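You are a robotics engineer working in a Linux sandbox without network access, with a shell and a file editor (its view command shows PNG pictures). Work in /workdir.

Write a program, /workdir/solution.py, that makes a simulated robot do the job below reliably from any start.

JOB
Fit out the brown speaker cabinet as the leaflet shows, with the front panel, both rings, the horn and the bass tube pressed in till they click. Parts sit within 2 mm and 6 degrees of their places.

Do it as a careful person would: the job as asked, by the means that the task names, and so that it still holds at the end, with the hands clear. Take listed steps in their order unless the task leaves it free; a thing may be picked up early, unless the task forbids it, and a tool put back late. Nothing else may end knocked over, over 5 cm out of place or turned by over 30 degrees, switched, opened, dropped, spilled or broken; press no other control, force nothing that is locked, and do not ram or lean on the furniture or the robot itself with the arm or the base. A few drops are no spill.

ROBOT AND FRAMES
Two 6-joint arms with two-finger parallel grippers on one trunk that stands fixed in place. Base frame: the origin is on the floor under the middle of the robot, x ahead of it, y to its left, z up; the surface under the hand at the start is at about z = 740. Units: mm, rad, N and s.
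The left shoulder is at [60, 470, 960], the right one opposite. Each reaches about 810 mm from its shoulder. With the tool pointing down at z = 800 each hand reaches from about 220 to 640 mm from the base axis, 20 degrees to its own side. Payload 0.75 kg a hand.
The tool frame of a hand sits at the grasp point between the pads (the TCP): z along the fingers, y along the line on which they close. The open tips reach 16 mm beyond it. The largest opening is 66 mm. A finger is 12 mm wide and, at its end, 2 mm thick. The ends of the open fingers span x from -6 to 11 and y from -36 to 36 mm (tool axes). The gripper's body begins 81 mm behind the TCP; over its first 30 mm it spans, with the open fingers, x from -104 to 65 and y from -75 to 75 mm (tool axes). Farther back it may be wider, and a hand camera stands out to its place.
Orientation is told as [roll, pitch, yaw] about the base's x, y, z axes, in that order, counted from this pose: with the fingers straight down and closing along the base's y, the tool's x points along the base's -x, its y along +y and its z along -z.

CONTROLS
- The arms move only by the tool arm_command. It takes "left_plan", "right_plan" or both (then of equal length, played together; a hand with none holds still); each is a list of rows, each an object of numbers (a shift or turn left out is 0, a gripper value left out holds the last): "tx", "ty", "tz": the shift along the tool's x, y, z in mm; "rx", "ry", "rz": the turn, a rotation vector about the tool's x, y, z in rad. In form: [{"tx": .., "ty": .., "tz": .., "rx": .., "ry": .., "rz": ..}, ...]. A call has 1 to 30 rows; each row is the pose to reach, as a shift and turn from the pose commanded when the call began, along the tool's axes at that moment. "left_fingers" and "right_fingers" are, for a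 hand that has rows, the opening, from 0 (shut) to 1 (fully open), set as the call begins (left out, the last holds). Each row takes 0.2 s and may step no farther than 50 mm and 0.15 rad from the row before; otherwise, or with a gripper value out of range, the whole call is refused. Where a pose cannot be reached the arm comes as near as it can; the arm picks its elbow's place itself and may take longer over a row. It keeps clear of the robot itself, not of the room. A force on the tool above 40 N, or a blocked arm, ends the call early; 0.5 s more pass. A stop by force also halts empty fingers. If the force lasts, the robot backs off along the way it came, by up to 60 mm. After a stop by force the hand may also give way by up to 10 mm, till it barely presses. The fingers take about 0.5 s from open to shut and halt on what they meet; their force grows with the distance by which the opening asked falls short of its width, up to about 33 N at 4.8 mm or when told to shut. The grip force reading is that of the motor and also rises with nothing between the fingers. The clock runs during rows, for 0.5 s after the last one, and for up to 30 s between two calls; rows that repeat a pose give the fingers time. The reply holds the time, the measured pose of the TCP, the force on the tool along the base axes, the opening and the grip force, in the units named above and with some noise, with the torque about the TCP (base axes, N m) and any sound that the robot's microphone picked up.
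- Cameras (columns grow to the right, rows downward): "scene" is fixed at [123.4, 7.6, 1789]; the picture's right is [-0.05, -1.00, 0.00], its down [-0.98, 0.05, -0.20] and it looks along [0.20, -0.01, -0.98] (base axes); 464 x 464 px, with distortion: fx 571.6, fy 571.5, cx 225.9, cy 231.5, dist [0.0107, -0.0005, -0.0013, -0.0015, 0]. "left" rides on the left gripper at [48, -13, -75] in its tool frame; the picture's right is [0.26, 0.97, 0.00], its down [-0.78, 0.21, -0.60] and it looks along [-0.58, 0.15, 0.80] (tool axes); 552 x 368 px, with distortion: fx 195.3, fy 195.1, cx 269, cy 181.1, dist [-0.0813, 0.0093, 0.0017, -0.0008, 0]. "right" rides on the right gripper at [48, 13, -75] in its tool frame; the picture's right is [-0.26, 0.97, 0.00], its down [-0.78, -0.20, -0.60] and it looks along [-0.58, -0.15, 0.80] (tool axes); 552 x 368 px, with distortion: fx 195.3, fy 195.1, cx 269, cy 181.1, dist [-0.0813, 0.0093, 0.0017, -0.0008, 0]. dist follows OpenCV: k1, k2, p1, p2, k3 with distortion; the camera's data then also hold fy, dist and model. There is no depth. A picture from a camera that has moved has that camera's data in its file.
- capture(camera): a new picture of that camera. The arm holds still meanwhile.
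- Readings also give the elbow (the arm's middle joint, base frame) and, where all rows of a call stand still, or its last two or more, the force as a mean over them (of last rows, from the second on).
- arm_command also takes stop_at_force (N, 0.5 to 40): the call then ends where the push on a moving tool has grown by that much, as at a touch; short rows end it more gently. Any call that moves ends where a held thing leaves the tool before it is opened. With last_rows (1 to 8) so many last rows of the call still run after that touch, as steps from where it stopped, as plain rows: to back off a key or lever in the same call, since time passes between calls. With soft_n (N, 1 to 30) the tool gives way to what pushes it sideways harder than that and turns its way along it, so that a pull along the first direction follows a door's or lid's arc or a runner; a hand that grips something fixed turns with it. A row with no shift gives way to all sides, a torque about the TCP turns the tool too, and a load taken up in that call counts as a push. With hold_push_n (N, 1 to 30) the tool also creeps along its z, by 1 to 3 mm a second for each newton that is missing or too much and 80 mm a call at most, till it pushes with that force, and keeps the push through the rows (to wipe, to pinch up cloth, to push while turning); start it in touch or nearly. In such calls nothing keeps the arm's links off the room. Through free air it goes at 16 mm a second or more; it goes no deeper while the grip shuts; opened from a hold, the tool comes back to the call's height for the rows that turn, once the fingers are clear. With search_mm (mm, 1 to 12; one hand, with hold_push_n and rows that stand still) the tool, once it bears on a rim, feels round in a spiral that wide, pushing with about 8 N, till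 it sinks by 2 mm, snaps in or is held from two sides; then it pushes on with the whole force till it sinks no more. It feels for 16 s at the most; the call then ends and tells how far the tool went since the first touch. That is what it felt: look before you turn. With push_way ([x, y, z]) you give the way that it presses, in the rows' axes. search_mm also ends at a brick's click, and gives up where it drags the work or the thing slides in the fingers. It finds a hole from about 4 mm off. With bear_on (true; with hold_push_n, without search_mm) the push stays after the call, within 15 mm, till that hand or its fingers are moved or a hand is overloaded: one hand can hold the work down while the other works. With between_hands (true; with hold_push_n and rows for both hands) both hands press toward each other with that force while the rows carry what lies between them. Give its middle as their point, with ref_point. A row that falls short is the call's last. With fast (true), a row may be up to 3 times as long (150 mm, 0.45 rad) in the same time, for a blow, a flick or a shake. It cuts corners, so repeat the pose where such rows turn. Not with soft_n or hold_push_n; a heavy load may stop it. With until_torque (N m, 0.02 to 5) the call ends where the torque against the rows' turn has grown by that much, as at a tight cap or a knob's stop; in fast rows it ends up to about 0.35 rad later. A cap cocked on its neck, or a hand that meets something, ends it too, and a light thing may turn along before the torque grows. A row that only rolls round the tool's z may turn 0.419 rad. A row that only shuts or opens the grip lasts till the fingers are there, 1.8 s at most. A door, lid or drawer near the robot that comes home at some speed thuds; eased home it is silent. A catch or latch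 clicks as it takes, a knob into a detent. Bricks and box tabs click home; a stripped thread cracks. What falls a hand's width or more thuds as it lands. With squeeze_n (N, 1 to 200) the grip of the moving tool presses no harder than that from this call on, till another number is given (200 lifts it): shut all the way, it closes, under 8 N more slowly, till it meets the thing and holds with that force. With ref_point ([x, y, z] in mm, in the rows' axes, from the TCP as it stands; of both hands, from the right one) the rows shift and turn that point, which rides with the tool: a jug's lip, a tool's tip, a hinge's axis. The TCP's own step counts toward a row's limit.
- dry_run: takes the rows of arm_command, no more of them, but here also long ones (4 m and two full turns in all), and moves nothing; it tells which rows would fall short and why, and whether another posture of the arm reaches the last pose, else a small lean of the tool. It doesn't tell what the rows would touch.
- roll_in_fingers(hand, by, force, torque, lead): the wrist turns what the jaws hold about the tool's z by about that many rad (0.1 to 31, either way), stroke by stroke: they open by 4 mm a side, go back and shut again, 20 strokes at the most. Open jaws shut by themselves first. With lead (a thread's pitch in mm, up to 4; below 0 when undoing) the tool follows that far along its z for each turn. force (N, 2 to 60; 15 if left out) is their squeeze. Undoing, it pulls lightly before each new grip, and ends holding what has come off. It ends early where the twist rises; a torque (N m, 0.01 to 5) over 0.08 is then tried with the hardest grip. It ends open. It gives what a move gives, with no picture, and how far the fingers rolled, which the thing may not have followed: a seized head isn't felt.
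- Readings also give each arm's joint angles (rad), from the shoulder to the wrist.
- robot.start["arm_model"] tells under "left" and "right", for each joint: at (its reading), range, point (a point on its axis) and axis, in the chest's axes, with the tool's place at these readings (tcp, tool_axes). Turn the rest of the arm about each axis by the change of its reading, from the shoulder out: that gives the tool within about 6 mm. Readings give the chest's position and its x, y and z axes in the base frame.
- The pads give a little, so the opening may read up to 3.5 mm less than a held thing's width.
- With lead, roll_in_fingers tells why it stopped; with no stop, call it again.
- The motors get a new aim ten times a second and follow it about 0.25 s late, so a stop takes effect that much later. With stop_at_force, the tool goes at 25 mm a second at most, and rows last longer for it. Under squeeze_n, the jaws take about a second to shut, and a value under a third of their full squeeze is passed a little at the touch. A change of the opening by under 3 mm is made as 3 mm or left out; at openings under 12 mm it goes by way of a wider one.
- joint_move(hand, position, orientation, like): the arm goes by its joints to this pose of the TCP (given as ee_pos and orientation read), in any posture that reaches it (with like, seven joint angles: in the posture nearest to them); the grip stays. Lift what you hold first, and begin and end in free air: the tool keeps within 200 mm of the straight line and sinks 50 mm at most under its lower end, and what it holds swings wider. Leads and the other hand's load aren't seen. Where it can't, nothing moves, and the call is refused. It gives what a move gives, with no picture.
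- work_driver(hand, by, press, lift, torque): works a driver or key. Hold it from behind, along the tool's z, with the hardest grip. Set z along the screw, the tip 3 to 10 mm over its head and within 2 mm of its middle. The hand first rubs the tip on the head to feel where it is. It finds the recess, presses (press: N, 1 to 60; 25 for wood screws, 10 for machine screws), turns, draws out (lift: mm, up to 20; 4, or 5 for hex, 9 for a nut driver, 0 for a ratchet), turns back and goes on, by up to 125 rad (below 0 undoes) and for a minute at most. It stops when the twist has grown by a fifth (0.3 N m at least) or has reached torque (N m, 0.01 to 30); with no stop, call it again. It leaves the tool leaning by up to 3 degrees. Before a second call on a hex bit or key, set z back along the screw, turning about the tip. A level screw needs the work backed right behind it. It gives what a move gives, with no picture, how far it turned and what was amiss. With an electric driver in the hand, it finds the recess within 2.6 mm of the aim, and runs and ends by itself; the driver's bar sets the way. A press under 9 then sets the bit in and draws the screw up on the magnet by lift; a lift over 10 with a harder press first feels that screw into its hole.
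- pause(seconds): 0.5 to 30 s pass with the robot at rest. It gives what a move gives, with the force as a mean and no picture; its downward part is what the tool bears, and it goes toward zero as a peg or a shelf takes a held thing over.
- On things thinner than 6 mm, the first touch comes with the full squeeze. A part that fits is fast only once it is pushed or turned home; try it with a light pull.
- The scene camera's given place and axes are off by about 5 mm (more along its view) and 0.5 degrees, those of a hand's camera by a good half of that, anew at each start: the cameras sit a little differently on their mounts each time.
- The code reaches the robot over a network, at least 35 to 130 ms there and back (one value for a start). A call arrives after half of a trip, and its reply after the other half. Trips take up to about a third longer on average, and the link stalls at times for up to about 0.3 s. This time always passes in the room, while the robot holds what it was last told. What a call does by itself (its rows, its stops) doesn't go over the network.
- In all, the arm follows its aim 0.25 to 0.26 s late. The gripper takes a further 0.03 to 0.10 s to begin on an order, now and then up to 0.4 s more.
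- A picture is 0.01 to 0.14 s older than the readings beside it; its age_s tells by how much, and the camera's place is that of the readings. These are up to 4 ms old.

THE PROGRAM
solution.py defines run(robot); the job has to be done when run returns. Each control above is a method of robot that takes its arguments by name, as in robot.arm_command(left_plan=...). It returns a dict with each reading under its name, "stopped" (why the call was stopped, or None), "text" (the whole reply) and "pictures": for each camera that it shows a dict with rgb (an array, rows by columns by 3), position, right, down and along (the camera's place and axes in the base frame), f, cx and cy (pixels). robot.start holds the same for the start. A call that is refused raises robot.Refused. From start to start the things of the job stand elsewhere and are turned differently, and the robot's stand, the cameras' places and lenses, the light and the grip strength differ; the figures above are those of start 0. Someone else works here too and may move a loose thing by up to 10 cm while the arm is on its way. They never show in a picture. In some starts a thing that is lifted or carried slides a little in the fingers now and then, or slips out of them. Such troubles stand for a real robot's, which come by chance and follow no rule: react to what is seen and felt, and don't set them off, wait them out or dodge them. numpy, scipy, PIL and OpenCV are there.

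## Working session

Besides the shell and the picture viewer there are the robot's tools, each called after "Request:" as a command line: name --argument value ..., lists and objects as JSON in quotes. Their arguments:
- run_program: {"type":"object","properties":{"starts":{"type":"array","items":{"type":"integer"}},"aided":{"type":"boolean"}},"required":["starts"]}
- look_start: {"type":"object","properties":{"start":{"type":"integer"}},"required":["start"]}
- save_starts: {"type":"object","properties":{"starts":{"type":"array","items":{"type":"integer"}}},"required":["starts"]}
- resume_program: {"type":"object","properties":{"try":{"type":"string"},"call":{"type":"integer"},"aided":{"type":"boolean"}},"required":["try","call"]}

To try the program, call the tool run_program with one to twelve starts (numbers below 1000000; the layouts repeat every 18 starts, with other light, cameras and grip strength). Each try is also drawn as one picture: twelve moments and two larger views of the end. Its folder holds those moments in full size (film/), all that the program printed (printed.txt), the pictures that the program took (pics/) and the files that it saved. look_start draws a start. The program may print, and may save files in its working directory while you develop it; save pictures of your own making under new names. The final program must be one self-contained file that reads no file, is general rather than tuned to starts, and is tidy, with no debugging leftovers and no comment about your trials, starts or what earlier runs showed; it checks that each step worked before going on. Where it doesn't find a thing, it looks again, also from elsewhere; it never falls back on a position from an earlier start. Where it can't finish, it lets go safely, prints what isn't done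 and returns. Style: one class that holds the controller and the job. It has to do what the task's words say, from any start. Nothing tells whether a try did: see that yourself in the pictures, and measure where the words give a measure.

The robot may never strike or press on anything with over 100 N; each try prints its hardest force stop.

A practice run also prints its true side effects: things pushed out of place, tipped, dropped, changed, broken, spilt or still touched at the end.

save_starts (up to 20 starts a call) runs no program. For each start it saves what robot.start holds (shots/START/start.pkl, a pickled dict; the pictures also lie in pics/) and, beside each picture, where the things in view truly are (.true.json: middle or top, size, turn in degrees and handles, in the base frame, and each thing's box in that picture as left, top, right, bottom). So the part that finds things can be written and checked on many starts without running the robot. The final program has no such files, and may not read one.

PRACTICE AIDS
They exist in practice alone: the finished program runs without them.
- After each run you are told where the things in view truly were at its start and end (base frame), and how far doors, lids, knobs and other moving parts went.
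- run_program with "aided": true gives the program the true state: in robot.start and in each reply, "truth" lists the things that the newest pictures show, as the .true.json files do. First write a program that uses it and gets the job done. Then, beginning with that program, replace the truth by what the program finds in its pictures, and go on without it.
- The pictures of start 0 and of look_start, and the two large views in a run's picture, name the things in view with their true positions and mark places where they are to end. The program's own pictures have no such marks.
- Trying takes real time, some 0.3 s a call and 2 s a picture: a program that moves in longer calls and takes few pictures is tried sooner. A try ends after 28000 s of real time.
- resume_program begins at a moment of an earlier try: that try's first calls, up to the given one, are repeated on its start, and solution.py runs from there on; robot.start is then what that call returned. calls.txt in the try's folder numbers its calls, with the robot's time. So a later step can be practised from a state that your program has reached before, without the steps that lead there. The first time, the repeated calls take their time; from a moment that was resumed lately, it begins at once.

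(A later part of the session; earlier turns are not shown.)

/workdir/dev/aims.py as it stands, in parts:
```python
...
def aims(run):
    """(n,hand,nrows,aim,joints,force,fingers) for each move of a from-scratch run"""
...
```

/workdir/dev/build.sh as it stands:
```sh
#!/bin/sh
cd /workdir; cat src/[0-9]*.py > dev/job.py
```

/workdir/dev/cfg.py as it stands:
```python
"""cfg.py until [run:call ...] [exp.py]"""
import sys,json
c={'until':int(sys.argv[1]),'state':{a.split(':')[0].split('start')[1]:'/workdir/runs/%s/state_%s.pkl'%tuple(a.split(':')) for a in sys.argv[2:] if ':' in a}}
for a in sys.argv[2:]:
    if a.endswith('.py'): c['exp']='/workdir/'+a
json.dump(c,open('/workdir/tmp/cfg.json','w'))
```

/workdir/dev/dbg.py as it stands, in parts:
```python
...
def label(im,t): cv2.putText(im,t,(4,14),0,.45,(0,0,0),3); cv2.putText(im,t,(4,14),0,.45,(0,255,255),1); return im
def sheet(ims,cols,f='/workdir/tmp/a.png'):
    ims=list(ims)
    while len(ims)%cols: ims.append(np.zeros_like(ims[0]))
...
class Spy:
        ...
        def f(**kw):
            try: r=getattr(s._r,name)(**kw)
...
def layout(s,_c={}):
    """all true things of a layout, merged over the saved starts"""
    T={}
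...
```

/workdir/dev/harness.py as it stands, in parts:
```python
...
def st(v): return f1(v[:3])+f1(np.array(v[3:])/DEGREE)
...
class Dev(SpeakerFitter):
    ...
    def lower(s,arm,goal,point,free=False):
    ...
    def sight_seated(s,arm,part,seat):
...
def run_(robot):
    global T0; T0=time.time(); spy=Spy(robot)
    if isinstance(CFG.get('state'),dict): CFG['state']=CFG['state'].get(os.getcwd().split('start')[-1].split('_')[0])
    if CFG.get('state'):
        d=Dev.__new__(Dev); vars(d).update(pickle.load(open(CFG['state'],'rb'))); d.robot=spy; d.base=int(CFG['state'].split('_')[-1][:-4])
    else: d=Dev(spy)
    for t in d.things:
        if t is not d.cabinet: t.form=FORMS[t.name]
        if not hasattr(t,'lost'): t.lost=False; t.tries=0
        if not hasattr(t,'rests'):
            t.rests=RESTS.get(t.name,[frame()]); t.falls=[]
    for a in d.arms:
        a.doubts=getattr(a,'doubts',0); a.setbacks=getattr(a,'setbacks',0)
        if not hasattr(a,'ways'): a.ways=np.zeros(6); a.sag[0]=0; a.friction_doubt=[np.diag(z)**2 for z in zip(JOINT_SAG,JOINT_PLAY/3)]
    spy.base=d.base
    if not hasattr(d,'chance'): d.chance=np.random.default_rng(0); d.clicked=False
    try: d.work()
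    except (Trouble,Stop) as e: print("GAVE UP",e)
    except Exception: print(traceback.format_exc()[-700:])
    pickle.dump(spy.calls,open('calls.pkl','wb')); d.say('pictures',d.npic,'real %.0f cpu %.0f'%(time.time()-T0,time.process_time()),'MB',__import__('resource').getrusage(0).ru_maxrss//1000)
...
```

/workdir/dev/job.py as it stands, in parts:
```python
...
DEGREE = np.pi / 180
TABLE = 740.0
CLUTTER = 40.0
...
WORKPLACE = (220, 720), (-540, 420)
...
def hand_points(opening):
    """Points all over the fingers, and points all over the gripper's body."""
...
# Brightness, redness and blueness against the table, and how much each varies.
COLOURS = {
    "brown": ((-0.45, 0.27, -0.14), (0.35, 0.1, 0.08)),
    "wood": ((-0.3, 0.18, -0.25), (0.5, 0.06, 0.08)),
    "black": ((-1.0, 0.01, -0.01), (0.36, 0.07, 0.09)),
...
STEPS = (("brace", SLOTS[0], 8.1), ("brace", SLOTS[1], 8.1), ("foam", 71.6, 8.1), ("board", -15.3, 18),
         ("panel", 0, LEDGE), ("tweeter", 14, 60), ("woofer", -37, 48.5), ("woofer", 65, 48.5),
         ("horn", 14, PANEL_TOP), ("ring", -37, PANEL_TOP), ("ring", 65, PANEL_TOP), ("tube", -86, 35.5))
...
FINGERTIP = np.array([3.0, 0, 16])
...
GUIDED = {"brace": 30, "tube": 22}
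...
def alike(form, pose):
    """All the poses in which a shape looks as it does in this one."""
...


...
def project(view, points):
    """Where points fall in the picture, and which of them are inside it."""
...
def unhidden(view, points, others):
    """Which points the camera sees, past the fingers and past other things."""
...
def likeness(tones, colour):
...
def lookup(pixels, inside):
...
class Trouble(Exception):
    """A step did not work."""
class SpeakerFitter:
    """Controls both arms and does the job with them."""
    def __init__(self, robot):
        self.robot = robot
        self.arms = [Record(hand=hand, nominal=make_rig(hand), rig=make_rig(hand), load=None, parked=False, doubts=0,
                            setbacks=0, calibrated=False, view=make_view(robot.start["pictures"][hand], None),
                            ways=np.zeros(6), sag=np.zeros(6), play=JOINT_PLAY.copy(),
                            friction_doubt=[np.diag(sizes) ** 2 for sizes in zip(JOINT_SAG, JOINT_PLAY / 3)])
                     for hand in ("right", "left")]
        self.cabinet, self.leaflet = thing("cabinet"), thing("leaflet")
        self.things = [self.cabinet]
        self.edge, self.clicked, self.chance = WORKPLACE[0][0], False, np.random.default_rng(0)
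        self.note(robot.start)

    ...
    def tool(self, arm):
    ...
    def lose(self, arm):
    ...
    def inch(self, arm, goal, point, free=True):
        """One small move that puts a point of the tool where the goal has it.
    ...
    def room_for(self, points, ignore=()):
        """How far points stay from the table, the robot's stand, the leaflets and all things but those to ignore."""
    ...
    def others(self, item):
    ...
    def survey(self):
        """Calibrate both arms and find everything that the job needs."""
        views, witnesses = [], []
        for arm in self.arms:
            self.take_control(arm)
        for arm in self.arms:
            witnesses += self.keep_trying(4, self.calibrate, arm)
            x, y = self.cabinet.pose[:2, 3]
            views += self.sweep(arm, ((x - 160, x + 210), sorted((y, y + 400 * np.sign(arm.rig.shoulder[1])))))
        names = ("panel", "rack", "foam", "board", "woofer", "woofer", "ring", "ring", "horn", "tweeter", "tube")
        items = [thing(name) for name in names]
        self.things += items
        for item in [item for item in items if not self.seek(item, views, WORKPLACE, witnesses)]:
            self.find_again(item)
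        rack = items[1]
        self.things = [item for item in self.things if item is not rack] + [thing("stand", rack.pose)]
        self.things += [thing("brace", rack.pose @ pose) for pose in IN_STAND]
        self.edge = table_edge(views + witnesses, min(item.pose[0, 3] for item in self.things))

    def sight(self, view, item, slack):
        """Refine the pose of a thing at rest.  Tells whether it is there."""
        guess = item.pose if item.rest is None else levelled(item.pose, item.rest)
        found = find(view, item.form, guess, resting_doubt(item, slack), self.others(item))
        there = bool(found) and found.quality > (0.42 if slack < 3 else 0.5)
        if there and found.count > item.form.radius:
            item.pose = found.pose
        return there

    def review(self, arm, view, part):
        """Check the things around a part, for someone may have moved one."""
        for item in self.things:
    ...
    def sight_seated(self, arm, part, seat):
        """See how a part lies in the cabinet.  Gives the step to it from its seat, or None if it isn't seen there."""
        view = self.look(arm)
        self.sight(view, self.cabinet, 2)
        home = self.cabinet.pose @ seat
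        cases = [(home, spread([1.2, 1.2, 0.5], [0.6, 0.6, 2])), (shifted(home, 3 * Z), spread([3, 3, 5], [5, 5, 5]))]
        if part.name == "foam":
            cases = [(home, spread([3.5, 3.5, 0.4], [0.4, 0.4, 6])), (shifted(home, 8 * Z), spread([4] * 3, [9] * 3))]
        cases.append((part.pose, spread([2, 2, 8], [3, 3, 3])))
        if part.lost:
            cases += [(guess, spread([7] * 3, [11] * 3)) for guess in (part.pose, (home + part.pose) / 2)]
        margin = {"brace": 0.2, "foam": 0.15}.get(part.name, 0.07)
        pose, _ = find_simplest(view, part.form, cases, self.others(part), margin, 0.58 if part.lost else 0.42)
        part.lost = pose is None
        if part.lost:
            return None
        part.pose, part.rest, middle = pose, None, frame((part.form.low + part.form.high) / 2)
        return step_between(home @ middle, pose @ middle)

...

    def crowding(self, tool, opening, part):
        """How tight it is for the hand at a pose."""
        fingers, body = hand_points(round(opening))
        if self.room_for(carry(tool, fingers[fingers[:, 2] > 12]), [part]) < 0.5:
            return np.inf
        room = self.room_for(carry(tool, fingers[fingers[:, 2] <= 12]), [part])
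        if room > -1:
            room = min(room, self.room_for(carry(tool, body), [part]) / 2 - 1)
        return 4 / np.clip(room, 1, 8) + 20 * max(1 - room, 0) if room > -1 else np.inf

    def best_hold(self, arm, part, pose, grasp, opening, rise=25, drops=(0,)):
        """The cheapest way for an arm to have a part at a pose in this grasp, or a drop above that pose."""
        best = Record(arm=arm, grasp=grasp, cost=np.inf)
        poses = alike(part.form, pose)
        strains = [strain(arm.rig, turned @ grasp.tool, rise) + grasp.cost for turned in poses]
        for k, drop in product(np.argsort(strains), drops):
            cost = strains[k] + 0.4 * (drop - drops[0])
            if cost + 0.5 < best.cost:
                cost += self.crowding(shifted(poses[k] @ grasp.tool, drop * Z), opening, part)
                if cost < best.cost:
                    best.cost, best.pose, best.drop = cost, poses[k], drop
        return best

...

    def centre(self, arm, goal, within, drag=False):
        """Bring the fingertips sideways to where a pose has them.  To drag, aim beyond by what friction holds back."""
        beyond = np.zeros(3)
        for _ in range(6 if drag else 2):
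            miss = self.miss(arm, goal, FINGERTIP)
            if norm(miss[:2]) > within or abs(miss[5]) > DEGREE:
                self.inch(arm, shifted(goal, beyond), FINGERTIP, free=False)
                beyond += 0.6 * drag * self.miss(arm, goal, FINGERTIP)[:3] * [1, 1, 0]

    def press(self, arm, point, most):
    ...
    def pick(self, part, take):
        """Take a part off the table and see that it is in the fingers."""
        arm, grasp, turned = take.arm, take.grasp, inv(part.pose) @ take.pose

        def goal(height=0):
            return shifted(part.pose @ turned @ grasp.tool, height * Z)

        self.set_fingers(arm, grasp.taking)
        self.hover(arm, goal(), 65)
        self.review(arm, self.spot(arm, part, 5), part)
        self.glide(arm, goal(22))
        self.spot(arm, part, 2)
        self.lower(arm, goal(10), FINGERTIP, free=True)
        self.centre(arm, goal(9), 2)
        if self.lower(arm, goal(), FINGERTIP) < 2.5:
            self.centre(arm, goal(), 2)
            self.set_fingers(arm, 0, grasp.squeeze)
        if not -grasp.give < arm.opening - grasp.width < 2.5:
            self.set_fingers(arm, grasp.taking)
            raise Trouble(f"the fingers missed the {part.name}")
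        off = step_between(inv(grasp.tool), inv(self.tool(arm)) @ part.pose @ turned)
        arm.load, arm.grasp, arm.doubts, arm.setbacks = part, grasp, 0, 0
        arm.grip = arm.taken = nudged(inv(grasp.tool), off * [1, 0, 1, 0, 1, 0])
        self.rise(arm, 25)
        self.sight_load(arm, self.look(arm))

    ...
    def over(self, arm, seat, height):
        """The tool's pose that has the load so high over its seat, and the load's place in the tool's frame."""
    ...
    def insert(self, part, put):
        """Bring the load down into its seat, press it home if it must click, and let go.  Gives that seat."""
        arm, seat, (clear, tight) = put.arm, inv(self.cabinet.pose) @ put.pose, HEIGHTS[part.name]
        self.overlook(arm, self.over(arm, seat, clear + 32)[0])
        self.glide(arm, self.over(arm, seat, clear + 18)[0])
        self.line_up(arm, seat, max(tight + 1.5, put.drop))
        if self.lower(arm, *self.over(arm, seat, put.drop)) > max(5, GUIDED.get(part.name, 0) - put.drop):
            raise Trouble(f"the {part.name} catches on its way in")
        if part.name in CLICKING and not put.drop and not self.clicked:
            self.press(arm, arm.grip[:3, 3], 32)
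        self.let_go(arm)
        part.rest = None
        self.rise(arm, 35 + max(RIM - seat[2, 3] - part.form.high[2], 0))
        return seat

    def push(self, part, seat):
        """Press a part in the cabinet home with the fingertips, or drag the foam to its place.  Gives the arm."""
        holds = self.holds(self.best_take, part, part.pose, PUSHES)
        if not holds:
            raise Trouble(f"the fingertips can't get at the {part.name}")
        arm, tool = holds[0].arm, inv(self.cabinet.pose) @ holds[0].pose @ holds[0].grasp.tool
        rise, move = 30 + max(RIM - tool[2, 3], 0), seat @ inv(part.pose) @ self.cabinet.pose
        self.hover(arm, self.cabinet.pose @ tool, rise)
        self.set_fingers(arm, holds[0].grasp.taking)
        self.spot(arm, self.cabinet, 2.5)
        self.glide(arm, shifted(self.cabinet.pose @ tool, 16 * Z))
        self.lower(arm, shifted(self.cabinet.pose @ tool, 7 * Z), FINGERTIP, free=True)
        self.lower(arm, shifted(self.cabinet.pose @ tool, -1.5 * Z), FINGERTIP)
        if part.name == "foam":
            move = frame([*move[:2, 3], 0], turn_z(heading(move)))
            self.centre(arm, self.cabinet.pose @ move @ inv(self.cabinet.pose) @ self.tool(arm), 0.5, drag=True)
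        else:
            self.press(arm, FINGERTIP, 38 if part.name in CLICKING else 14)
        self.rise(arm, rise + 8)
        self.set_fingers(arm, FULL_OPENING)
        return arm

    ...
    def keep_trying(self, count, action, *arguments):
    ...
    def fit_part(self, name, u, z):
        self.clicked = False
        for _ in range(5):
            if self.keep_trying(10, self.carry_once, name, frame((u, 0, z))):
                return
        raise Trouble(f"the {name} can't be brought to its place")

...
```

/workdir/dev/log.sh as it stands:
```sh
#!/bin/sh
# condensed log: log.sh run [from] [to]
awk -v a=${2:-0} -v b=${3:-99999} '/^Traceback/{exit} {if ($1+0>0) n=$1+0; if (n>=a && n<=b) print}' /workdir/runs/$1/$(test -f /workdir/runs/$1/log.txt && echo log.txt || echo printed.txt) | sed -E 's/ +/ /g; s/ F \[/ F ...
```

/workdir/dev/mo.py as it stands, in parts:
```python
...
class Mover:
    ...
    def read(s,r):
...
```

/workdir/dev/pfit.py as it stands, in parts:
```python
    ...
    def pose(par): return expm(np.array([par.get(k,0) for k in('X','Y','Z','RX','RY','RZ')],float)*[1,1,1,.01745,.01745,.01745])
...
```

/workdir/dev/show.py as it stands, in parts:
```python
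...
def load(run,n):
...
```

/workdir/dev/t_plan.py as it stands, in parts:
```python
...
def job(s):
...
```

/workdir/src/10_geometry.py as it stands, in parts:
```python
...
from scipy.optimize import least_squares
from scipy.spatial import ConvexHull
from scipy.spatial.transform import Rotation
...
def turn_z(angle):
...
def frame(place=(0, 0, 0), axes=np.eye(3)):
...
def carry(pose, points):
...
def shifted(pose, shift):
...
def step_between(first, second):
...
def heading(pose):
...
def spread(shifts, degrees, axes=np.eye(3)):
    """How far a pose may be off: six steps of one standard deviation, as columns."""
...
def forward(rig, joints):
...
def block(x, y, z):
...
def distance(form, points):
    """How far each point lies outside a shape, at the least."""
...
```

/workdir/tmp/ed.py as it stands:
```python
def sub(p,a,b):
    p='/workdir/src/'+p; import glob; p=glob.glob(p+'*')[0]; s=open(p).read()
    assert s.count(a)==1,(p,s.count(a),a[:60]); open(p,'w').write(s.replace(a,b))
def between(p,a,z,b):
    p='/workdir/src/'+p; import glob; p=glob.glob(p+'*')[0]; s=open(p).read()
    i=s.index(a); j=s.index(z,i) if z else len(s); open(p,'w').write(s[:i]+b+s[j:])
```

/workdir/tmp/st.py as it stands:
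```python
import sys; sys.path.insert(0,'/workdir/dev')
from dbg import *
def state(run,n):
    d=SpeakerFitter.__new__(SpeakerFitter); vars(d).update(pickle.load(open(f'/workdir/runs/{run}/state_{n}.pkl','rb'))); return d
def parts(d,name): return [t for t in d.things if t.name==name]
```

```bash
cd /workdir/dev; python3 aims.py 048_start61 713 723 | cut -c1-150;  cd ..; sh dev/log.sh 048_start55 | sed -n '/STATE 5/,/STATE 8/p' | grep -v "STATE again" | sed -E 's/ z\[.*//' | cut -c1-150 | head -48
```

```text
713 l r14  daim  59 351 148 436 -289 -431 | dj  62 353 126 426 -290 -405 | lead   1  -6   4  15   0 -13 | [   3.2  -29.3 -161.3] [0.6, -1.4, 1.6]
715 l r5  daim  -9 104 -16 164 -23 -187 | dj  -4 105  -1 164 -21 -188 | lead  -3  -7 -11  14  -1 -12 | [  3.1  -0.7 -36.5] [-2.7, 0.0, 1.6]
717 l r1  daim   0   7  -0   4  -0 -15 | dj  -1   6  -0  12  -1 -23 | lead  -2  -6 -11   6  -1  -4 | [ 0.4  0.1 -2. ] [-1.0, -0.3, 1.9]
718 l r1  daim  -1   6   0   0  -1  -7 | dj  -0   4  -1  -5  -2  -3 | lead  -2  -4 -10  11   0  -9 | [-0.3  0.7 -2.3] [-2.2, 1.5, 1.1]
719 l r1  daim  -0   7   0   9  -1  -7 | dj  -0   5   1   7  -2  -6 | lead  -2  -2 -11  13   1 -11 | [-0.3  0.3 -2.2] [-0.9, 0.2, 2.2]
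720 l r1  daim  -0   7  -4  10  -2 -11 | dj   0   2  -3  17  -5  -8 | lead  -3   3 -12   7   4 -14 | [ 2.8 -0.6  0.5] [-4.4, 1.7, 9.9]
721 l r1  daim   6   6   0 -10  -0   2 | dj  -0   2  -2  -3   3  -4 | lead   3   8 -10  -0   1  -8 | [-0.4 -0.3 -0.2] [-6.1, 1.7, 14.7]
722 l r1  daim  -0  11   0  14  -0 -11 | dj  -1   1  -1   7  -0  -3 | lead   4  18 -10   6   1 -16 | [1.  0.1 0.2] [-6.2, 4.3, 23.9]
723 l r5  daim  -2 -98  16 -73  18 106 | dj  -0 -52   6 -70   8  87 | lead   3 -27   0   3  11   3 | [-1.1  0.7 18. ] [3.4, -1.6, -2.3]
[-0.52 -0.37  2.2  -0.01  1.32 -0.23]
429 STATE 5 tweeter
429 plan tweeter 18.9 right w32 tilt 48 drop 0 relay [429.3 -252] (9s)
447 lower left -0.1 calls 5 miss [-1.3 -0.9 0.1][0.1 0.3 0] F[-1.9 -0.4 1.8]
448 shut w30.2 33.0
450 load q52/56/53/57/36/54/33/25 [-0.2 0 0][0 -1.1 0] w30.2 T[582 -308 776] y-97 t0
455 load q29/38/37/37/36/33/32/24 [-0.2 0 0][0 -1.1 0] w30.2 T[421 -244 795] y21 t2
Trying again: the tweeter isn't seen in the fingers.
455 plan tweeter 14.4 right w32 tilt 48 drop 0 relay [309.3 -244] (3s)
457 load q34/38/35/42/30/43/24/24 [-0.2 0 0][0 -1.1 0] w30.2 T[305 -234 798] y36 t2
Trying again: the tweeter isn't seen in the fingers.
475 lower left 2.4 calls 15 miss [-2.7 -2 -2.4][-0.7 0.7 -0.1] F[-3.9 0.2 8.7]
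483 seek tweeter 2 [497.1 -273.1 13.5]
483 plan tweeter 5.3 right w32 tilt 0 drop 7 seat (1s)
487 sight tweeter q0.88 n71 [-0.9 -1.4 0.3][0 0 0] T[490 -264 752] y-39 t0
498 lower left -0.7 calls 5 miss [1.1 0.5 0.7][0.2 0.1 0.1] F[-1.8 -1 0.8]
499 shut w30.4 32.9
501 load q74/75 [0 0 0.1][0 0.2 0] w30.4 T[488 -266 775] y-40 t1
504 load q68/70 [0.2 0 0.2][0 0.5 0] w30.4 T[417 -159 852] y-147 t0
509 load SLID q64/71 [0.7 -0.4 0][1.2 1.7 0] w30.4 T[419 -157 833] y-147 t1
518 load q68/68 [0 0 0.1][0 0.2 0] w30.4 T[418 -157 833] y-148 t1
521 lined up 16 [0.9 -0.6 0.6][0.3 0.1 0] F[1.5 1.8 0.4]
523 lower left 0.4 calls 2 miss [-0.3 -0.1 -0.4][0 0.3 0] F[0.1 0.2 2.6]
526 sight cabinet q0.89 n261 [1.5 -1.5 -0.3][0 0 -0.2] T[406 -157 771] y-94 t0
526 seated q89/75/80 [-0.4 1.6 0.3][0 0 0] T[420 -158 812] y-148 t0
526 STATE 6 woofer
526 plan woofer 5.5 right w52 tilt 0 drop 8 seat (1s)
526 plan woofer 5.3 right w52 tilt 0 drop 8 seat (1s)
541 lower left -0.2 calls 5 miss [0 0.2 0.2][-0.1 0.3 0.3] F[0.9 0.2 1.4]
542 shut w50.3 33.3
544 load q94 [0.2 0 0.1][0 0.1 0] w50.3 T[414 -377 781] y90 t0
[545] stopped in row 12 (right hand): the held thing left the tool; the commanded pose is now the measured one heard: thud | stopped in row 12 (right 
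Trying again: the woofer has slipped out of the fingers.
549 seated q76/19/27/10/23/25 False T[415 -289 756] y117 t0
551 seated q79/19/33/8/30/47 False T[415 -289 756] y117 t0
559 seek woofer 3 [420.8 -297.1 -45]
559 plan woofer 5.6 right w52 tilt 6 drop 8 seat (1s)
559 plan woofer 5.5 right w52 tilt 6 drop 8 seat (1s)
571 lower left -0.4 calls 3 miss [1.2 -0.4 0.4][0 -0.1 -0.1] F[-0.8 -0.9 1.5]
572 shut w50.5 33.0
574 load q92 [-0.2 0 -0.2][-0.1 0.2 0] w50.5 T[413 -288 779] y117 t0
576 load q91/90 [-0.1 0 -0.2][-0.1 0.5 0] w50.5 T[370 -157 858] y127 t1
584 load q83/83 [-0.1 0 -0.2][-0.1 0.5 0] w50.5 T[369 -154 821] y127 t1
591 load q79/79 [-0.1 0 -0.1][-0.1 0.5 0] w50.5 T[368 -156 821] y127 t0
594 lined up 17 [0 -0.1 1][0.1 0.2 -0.2] F[-0.1 -0.4 0.3]
594 lower left 0.5 calls 0 miss [0 -0.1 -0.5][0.1 0.2 -0.2] F[-0.1 -0.4 0.3]
597 seated q83/82/83 [0.1 0.2 0.4][0 0 0] T[369 -154 804] y127 t0
597 STATE 7 woofer
597 plan woofer 5.8 right w52 tilt 6 drop 8 seat (1s)
```

```bash
cd /workdir; sh dev/log.sh 048_start59 | grep -B3 -A8 -E "slipped" | sed -E 's/ z\[.*//' | cut -c1-150; cat > tmp/hs.py <<'E'
from st import *
from show import load
d=load('048_start61',716); f,b=hand_points(41); B=carry(shifted(d.tool,-6*Z),b)
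print(d.tool.round(2)); print(B[np.argsort(B[:,2])[:6]].round(), b[np.argsort(B[:,2])[:6]].round())
print([(t.name,t.pose[:2,3].round()) for t in d.things])
for t in layout(7):
    print(t['name'],t['centre'],t.get('size'),t['foot_top_z'])
E
python3 tmp/hs.py | cut -c1-200
```

```text
493 shut w30.2 28.2
495 load q63/67/64/67/66/68/36/32 [-0.2 0 0][0.1 -0.2 0] w30.2 T[404 -276 778] y99 t1
[496] stopped in row 7 (right hand): the held thing left the tool; the commanded pose is now the measured one heard: thud | stopped in row 7 (right ha
Trying again: the tweeter has slipped out of the fingers.
496 STATE again
507 seek tweeter 3 [398.2 -278.5 -23.6]
507 plan tweeter 6.4 right w32 tilt 12 drop 7 seat (1s)
521 lower left -0.6 calls 3 miss [1.8 1 0.6][0 -0.4 0.1] F[-1 -1.2 1.1]
524 shut w30.4 27.6
526 load SLID q53/62/62/58/58/52/59/56 [0 0 -0.6][2.2 0.1 0.5] w30.4 T[405 -277 775] y96 t1
529 load SLID q53/60/57/60/48/52/43/57 [-0.4 -0.3 2.1][-0.6 4.5 0.1] w30.2 T[535 -66 847] y-33 t2
535 sight cabinet q0.76 n388 [1.2 0.9 0.4][0 0 0] T[520 -61 771] y-95 t0
[[  0.13  -0.99   0.11 443.83]
 [ -0.72  -0.17  -0.67 214.05]
 [  0.68   0.01  -0.74 780.34]
 [  0.     0.     0.     1.  ]]
[[449. 360. 767.]
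 [437. 358. 768.]
 [425. 356. 768.]
 [414. 354. 768.]
 [402. 352. 768.]
 [390. 350. 768.]] [[-110.  -30.  -92.]
 [-110.  -18.  -92.]
 [-110.   -6.  -92.]
 [-110.    6.  -92.]
 [-110.   18.  -92.]
 [-110.   30.  -92.]]
[('cabinet', array([461., -41.])), ('tube', array([451., 169.])), ('stand', array([548., 141.]))]
brown speaker cabinet [457.0, -40.0, 771.0] [76.0, 232.0, 62.0] [740.0, 802.0]
green crossover board [378.0, 126.0, 751.0] [36.0, 46.0, 22.0] [740.0, 762.0]
foam block [546.0, 219.0, 758.0] [48.0, 38.0, 36.0] [740.0, 776.0]
cabinet brace [522.0, 137.0, 768.0] [59.0, 6.0, 47.0] [745.0, 792.0]
cabinet brace [570.0, 137.0, 768.0] [59.0, 6.0, 47.0] [745.0, 792.0]
woofer [323.0, -230.0, 756.0] [52.0, 52.0, 31.0] [740.0, 771.0]
woofer [485.0, -303.0, 756.0] [52.0, 52.0, 31.0] [740.0, 771.0]
tweeter [653.0, -247.0, 752.0] [32.0, 32.0, 23.0] [740.0, 763.0]
grey front panel [425.0, -142.0, 748.0] [59.0, 215.0, 16.0] [740.0, 756.0]
silver trim ring [365.0, 55.0, 745.0] [59.0, 57.0, 10.0] [740.0, 750.0]
silver trim ring [456.0, 74.0, 745.0] [59.0, 57.0, 10.0] [740.0, 750.0]
red tweeter horn [554.0, 64.0, 747.0] [39.0, 39.0, 14.0] [740.0, 754.0]
black bass tube [444.0, 189.0, 754.0] [32.0, 30.0, 44.0] [736.0, 771.0]
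orange scrap tray [495.0, -400.0, 751.0] [75.0, 150.0, 22.0] [740.0, 762.0]
speaker leaflet [673.0, 33.0, 887.0] [420.0, 126.0, 293.0] [740.0, 1033.0]
corroded phone board [506.0, -490.0, 755.0] [43.0, 110.0, 5.0] [752.0, 757.0]
black heat sink [425.0, 345.0, 758.0] [26.0, 34.0, 36.0] [740.0, 776.0]
red fuse [360.0, 395.0, 756.0] [6.0, 19.0, 20.0] [746.0, 766.0]
brace stand [546.0, 137.0, 748.0] [48.0, 76.0, 16.0] [740.0, 756.0]
```

```bash
cd /workdir; cat > tmp/cl.py <<'E'
from st import *
from show import load
import re
COLOURS['table']=((0,0,0),(0.2,0.05,0.07))
ims=[]
for run in ('048_start61','048_start59','048_start55','048_start62','048_start67','048_start69','048_start57','048_start60'):
    n0=min(int(re.findall(r'state_(\d+)',f)[0]) for f in glob.glob(f'/workdir/runs/{run}/state_*'))
    d=state(run,n0); ns=[n for n in sorted(int(re.findall(r'v(\d+)',f)[-1]) for f in glob.glob(f'/workdir/runs/{run}/v*.pkl')) if n<=n0]
    xs,ys=np.arange(d.edge,760,6),np.arange(-620,520,6)
    cells=block(xs,ys,[TABLE]); bare=np.zeros(len(cells),bool); seen=bare.copy()
    for n in ns:
        v=load(run,n).view; u=unhidden(v,cells,d.others(None)); seen|=u
        bare|=u&(likeness(v.tones[lookup(*project(v,cells))],'table')>0.5)
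    im=np.where(bare,255,np.where(seen,0,110)).reshape(len(xs),len(ys))[::-1,::-1].astype(np.uint8)
    im=cv2.copyMakeBorder(im,0,100-len(xs),0,4,cv2.BORDER_CONSTANT,value=60)
    ims.append(label(cv2.cvtColor(cv2.resize(im,None,fx=2,fy=2,interpolation=0),cv2.COLOR_GRAY2BGR),run))
sheet(ims,3)
E
python3 tmp/cl.py
```

```text
(no output)
```

View /workdir/tmp/a.png

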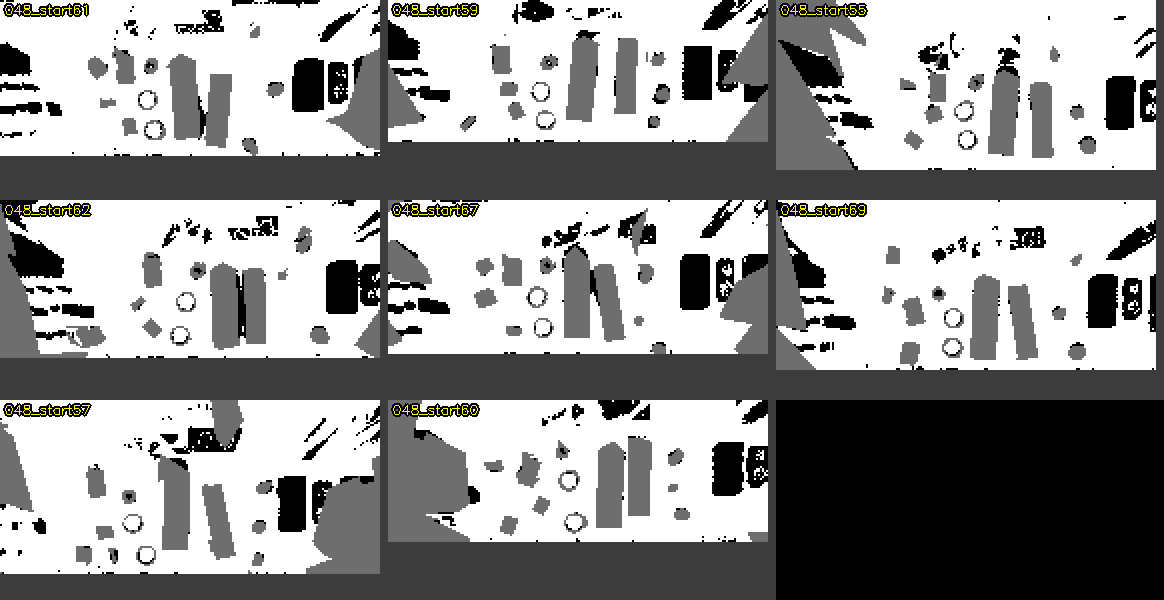

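```bash
cd /workdir; cat > tmp/e4.py <<'E'
import sys; sys.path.insert(0,'/workdir/tmp')
from ed import *
sub('10','from scipy.spatial import ConvexHull','from scipy.spatial import ConvexHull, KDTree')
sub('20','''COLOURS = {
''','''COLOURS = {
    "table": ((0, 0, 0), (0.2, 0.05, 0.07)),
''')
sub('50','''min(item.pose[0, 3] for item in self.things))
''','''min(item.pose[0, 3] for item in self.things))
        self.clutter = KDTree(self.foreign_places(views + witnesses))

    def foreign_places(self, views):
        """The places on the table that no view shows as bare, and that none of the job's things takes."""
        cells = block(np.arange(self.edge + 15, self.leaflet.pose[0, 3] - 15, 6), np.arange(-700, 600, 6), [TABLE])
        for form, pose in self.others(None):
            cells = cells[distance(form, carry(inv(pose), cells + 4 * Z)) > 14]
        for view in views:
            bare = likeness(view.tones[lookup(*project(view, cells))], "table") > 0.5
            cells = cells[~(bare & unhidden(view, cells, self.others(None)))]
        return cells[:, :2]
''')
sub('40','self.edge, self.clicked, self.chance = WORKPLACE[0][0], False, np.random.default_rng(0)','self.edge, self.clutter = WORKPLACE[0][0], None\n        self.clicked, self.chance = False, np.random.default_rng(0)')
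between('60','    def crowding(','    def best_hold(','''    def crowding(self, tool, opening, part):
        """How tight it is for the hand at a pose."""
        fingers, body = hand_points(round(opening))
        if self.room_for(carry(tool, fingers[fingers[:, 2] > 12]), [part]) < 0.5:
            return np.inf
        room, body = self.room_for(carry(tool, fingers[fingers[:, 2] <= 12]), [part]), carry(tool, body)
        if room > -1:
            room = min(room, self.room_for(body, [part]) / 2 - 1)
        if room <= -1:
            return np.inf
        on_clutter = (self.clutter.query(body[body[:, 2] < TABLE + CLUTTER + 3, :2])[0] < 15).any()
        return 4 / np.clip(room, 1, 8) + 20 * max(1 - room, 0) + 25 * on_clutter

''')
sub('50','''        cases = [(home, spread([1.2, 1.2, 0.5], [0.6, 0.6, 2])), (shifted(home, 3 * Z), spread([3, 3, 5], [5, 5, 5]))]
        if part.name == "foam":
            cases = [(home, spread([3.5, 3.5, 0.4], [0.4, 0.4, 6])), (shifted(home, 8 * Z), spread([4] * 3, [9] * 3))]
        cases.append((part.pose, spread([2, 2, 8], [3, 3, 3])))
''','''        play = {"brace": 0.6, "tweeter": 1.2, "woofer": 1.2, "tube": 1.2}.get(part.name, 3)
        cases = [(home, spread([min(play, 1.2)] * 2 + [0.5], [0.6, 0.6, 2])),
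                 (shifted(home, 3 * Z), spread([play, play, 5], [2 * play] * 3))]
        if part.name == "foam":
            cases = [(home, spread([3.5, 3.5, 0.4], [0.4, 0.4, 6])), (shifted(home, 8 * Z), spread([4] * 3, [9] * 3))]
        cases.append((part.pose, spread([min(play, 2)] * 2 + [8], [min(2 * play, 3)] * 3)))
''')
sub('70','''    def centre(self, arm, goal, within, drag=False):
        """Bring the fingertips sideways to where a pose has them.  To drag, aim beyond by what friction holds back."""
        beyond = np.zeros(3)
        for _ in range(6 if drag else 2):
            miss = self.miss(arm, goal, FINGERTIP)
            if norm(miss[:2]) > within or abs(miss[5]) > DEGREE:
                self.inch(arm, shifted(goal, beyond), FINGERTIP, free=False)
                beyond += 0.6 * drag * self.miss(arm, goal, FINGERTIP)[:3] * [1, 1, 0]
''','''    def centre(self, arm, goal, point, within, drag=False):
        """Bring a point of the tool sideways to where a pose has it.  To drag, aim beyond by what holds it back."""
        beyond = np.zeros(3)
        for _ in range(6 if drag else 2):
            miss = self.miss(arm, goal, point)
            if norm(miss[:2]) > within or abs(miss[5]) > DEGREE:
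                self.inch(arm, shifted(goal, beyond), point, free=False)
                beyond += 0.6 * drag * self.miss(arm, goal, point)[:3] * [1, 1, 0]
''')
sub('70','self.centre(arm, goal(9), 2)','self.centre(arm, goal(9), FINGERTIP, 2)')
sub('70','self.centre(arm, goal(), 2)','self.centre(arm, goal(), FINGERTIP, 2)')
sub('70','''            move = frame([*move[:2, 3], 0], turn_z(heading(move)))
            self.centre(arm, self.cabinet.pose @ move @ inv(self.cabinet.pose) @ self.tool(arm), 0.5, drag=True)
''','''            move = self.cabinet.pose @ frame([*move[:2, 3], 0], turn_z(heading(move))) @ inv(self.cabinet.pose)
            self.centre(arm, move @ self.tool(arm), FINGERTIP, 0.5, drag=True)
''')
sub('70','''        if self.lower(arm, *self.over(arm, seat, put.drop)) > max(5, GUIDED.get(part.name, 0) - put.drop):
            raise Trouble(f"the {part.name} catches on its way in")
''','''        for left in reversed(range(3)):
            height = put.drop + self.lower(arm, *self.over(arm, seat, put.drop))
            if height < max(put.drop + 5, GUIDED.get(part.name, 0)):
                break
            if not left:
                raise Trouble(f"the {part.name} catches on its way in")
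            self.centre(arm, *self.over(arm, seat, height - 1), 0.5, drag=True)
''')
sub('80','self.keep_trying(10, self.carry_once','self.keep_trying(12, self.carry_once')
E
python3 tmp/e4.py; sh dev/build.sh; python3 - <<'E'
s=open('/workdir/dev/harness.py').read()
s=s.replace("    spy.base=d.base\n","    spy.base=d.base\n    if not hasattr(d,'clutter'): d.clutter=KDTree([[0,0]])\n",1)
open('/workdir/dev/harness.py','w').write(s)
s=open('/workdir/dev/t_plan.py').read()
s=s.replace("    return d\n","""    C=np.array([c for t in layout(s) if t['name'] in('black heat sink','orange scrap tray','red fuse') for c in block(*(np.linspace(-w/2,w/2,6) for w in t['size'][1::-1]),[0])+t['centre']])
    d.clutter=KDTree(C[:,:2])
    return d
""",1)
open('/workdir/dev/t_plan.py','w').write(s)
s=open('/workdir/tmp/st.py').read()
s=s.replace("; return d\n","; d.clutter=getattr(d,'clutter',KDTree([[0,0]])); return d\n")
open('/workdir/tmp/st.py','w').write(s)
E
cat > tmp/seat.py <<'E'
from st import *
from show import load
import re,job
from multiprocessing import Pool
def one(a):
    run,n=a; L=load(run,n); name,u,z=STEPS[L.seated]
    d=SpeakerFitter.__new__(SpeakerFitter); d.things=L.things; d.cabinet=L.things[0]; d.cabinet.rest=frame(); d.look=lambda arm:L.view
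    seat=frame((u,0,z)); part=min(parts(d,name),key=lambda t:norm((t.pose-d.cabinet.pose@seat)[:3,3])); part.lost=False
    seat=min(alike(part.form,seat),key=lambda s:norm(step_between(d.cabinet.pose@s,part.pose)[3:]))
    Q=[]; f0=job.find
    def ff(*a,**k): r=f0(*a,**k); Q.append(r); return r
    job.find=ff; o=d.sight_seated(None,part,seat); job.find=f0
    return name,f"{run[-2:]}:{n} q"+'/'.join('%.0f'%(100*q.quality) if q else '-' for q in Q[1:])+(' None' if o is None else ' %.1f,%.1f,%.0f°'%(norm(o[:2]),o[2],norm(o[3:])/DEGREE))
J=[(f.split('/')[3],int(l.split()[0])) for f in sorted(glob.glob('/workdir/runs/048*/log.txt')) for l in open(f) if ' seated ' in l and 'False' not in l]
with Pool(2) as P: R=P.map(one,J)
for nm in ('brace','tweeter','woofer','board'): print(nm,' | '.join(t for a,t in R if a==nm))
E
export OMP_NUM_THREADS=1; python3 tmp/seat.py
```

```text
brace 55:107 q95 0.5,-0.0,0° | 55:195 q76/82 0.1,0.1,0° | 57:103 q83 0.1,0.1,0° | 57:182 q89 0.2,0.1,0° | 59:146 q75/71 0.3,0.4,0° | 59:222 q81 0.6,-0.1,0° | 60:142 q85 1.0,0.3,1° | 60:224 q83 0.9,0.2,1° | 61:101 q82 0.3,0.1,0° | 61:180 q85 0.4,0.0,0° | 62:127 q78 0.4,0.1,0° | 62:217 q86 0.3,0.1,0° | 67:234 q78 0.5,0.1,0° | 67:315 q61/69/72 0.3,0.3,0° | 67:384 q77/80 0.0,0.1,0° | 69:110 q91 0.6,0.2,0° | 69:172 q75/78 0.6,0.0,0°
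tweeter 55:526 q77/79 0.5,0.2,0° | 57:377 q90 0.3,0.3,0° | 59:560 q70/76 0.9,0.5,0° | 60:503 q86/84 0.4,0.4,0° | 61:467 q86/88 0.3,0.5,0° | 62:483 q81/82 0.5,0.1,0° | 67:732 q76/79 0.7,0.4,0° | 69:481 q90 0.7,0.4,0°
woofer 55:597 q82/83 0.2,0.4,0° | 55:648 q90/91 0.7,0.6,0° | 57:407 q87/86 0.4,-0.1,0° | 57:457 q85/85 0.7,0.1,0° | 59:603 q86/88 0.7,0.2,0° | 59:646 q78/77 0.8,0.6,0° | 60:539 q84/85 0.8,0.2,0° | 60:581 q85/86 0.5,-0.0,0° | 61:501 q78/80 0.8,0.1,0° | 61:551 q80/81 0.2,0.1,0° | 62:517 q84/87 0.3,0.0,0° | 62:562 q83/82 0.2,-0.1,0° | 67:776 q76/78 0.8,0.8,0° | 67:836 q76/74 0.7,0.7,0° | 69:516 q83/83 0.1,0.1,0° | 69:553 q88/88 0.8,0.2,0°
board 55:381 q79/83 0.6,-0.2,1° | 57:280 q80/75 0.6,-0.3,1° | 59:417 q62/75 0.3,-0.4,2° | 60:405 q71/71 0.6,-0.2,1° | 61:339 q85/89 0.5,-0.2,1° | 62:392 q81/78 0.7,0.1,1° | 67:596 q69/70 0.7,-0.0,1° | 69:372 q77/80 0.4,0.0,1°
```

```bash
cd /workdir; cat > tmp/drop.py <<'E'
# deliberate drops, once a step, to exercise the recovery
_S=int(os.getcwd().split('start')[-1].split('_')[0])
def send(s,arm,aims,**o):
    if not hasattr(s,'dropped'): s.dropped={}; s.count=0
    k=getattr(s,'done',-1)
    if arm.load and k not in s.dropped and k>=CFG.get('first',{}).get(str(_S),0):
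        rng=np.random.default_rng(_S*100+k); flight=rng.random()<.6; f=rng.uniform(.15,1); m=rng.integers(1,9)
        near=norm(carry(inv(s.cabinet.pose),arm.load.pose[:3,3])[:2]-[STEPS[k][1],0])<25; s.count=s.count+1 if near else 0
        far=norm((forward(arm.nominal,aims[-1])-forward(arm.nominal,arm.aim))[:2,3])>40
        if (flight and far) or (not flight and s.count>=m):
            s.dropped[k]=1; i=int(f*(len(aims)-1)) if flight else 0; part=arm.load
            if i: SpeakerFitter.send(s,arm,aims[:i])
            at=part.pose[:3,3].copy(); arm.load=None
            SpeakerFitter.send(s,arm,list(aims[i:i+3]) if flight else [arm.aim],**{arm.hand+'_fingers':min(arm.grasp.leaving/66+.04,1.)})
            arm.load=part; part.pose=s.tool(arm)@arm.grip; s.say('DROPPED',part.name,'flight' if flight else 'near',f1(at),'cab',f1(carry(inv(s.cabinet.pose),at)-[STEPS[k][1],0,STEPS[k][2]]))
            s.lose(arm)
    return SpeakerFitter.send(s,arm,aims,**o)
Dev.send=send
E
python3 dev/cfg.py 12 tmp/drop.py; python3 - <<'E'
import json; c=json.load(open('/workdir/tmp/cfg.json')); c['first']={'72':0,'82':0,'84':1,'88':2,'89':4,'78':5,'81':2,'86':8}; json.dump(c,open('/workdir/tmp/cfg.json','w'))
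E
```

```text
(no output)
```

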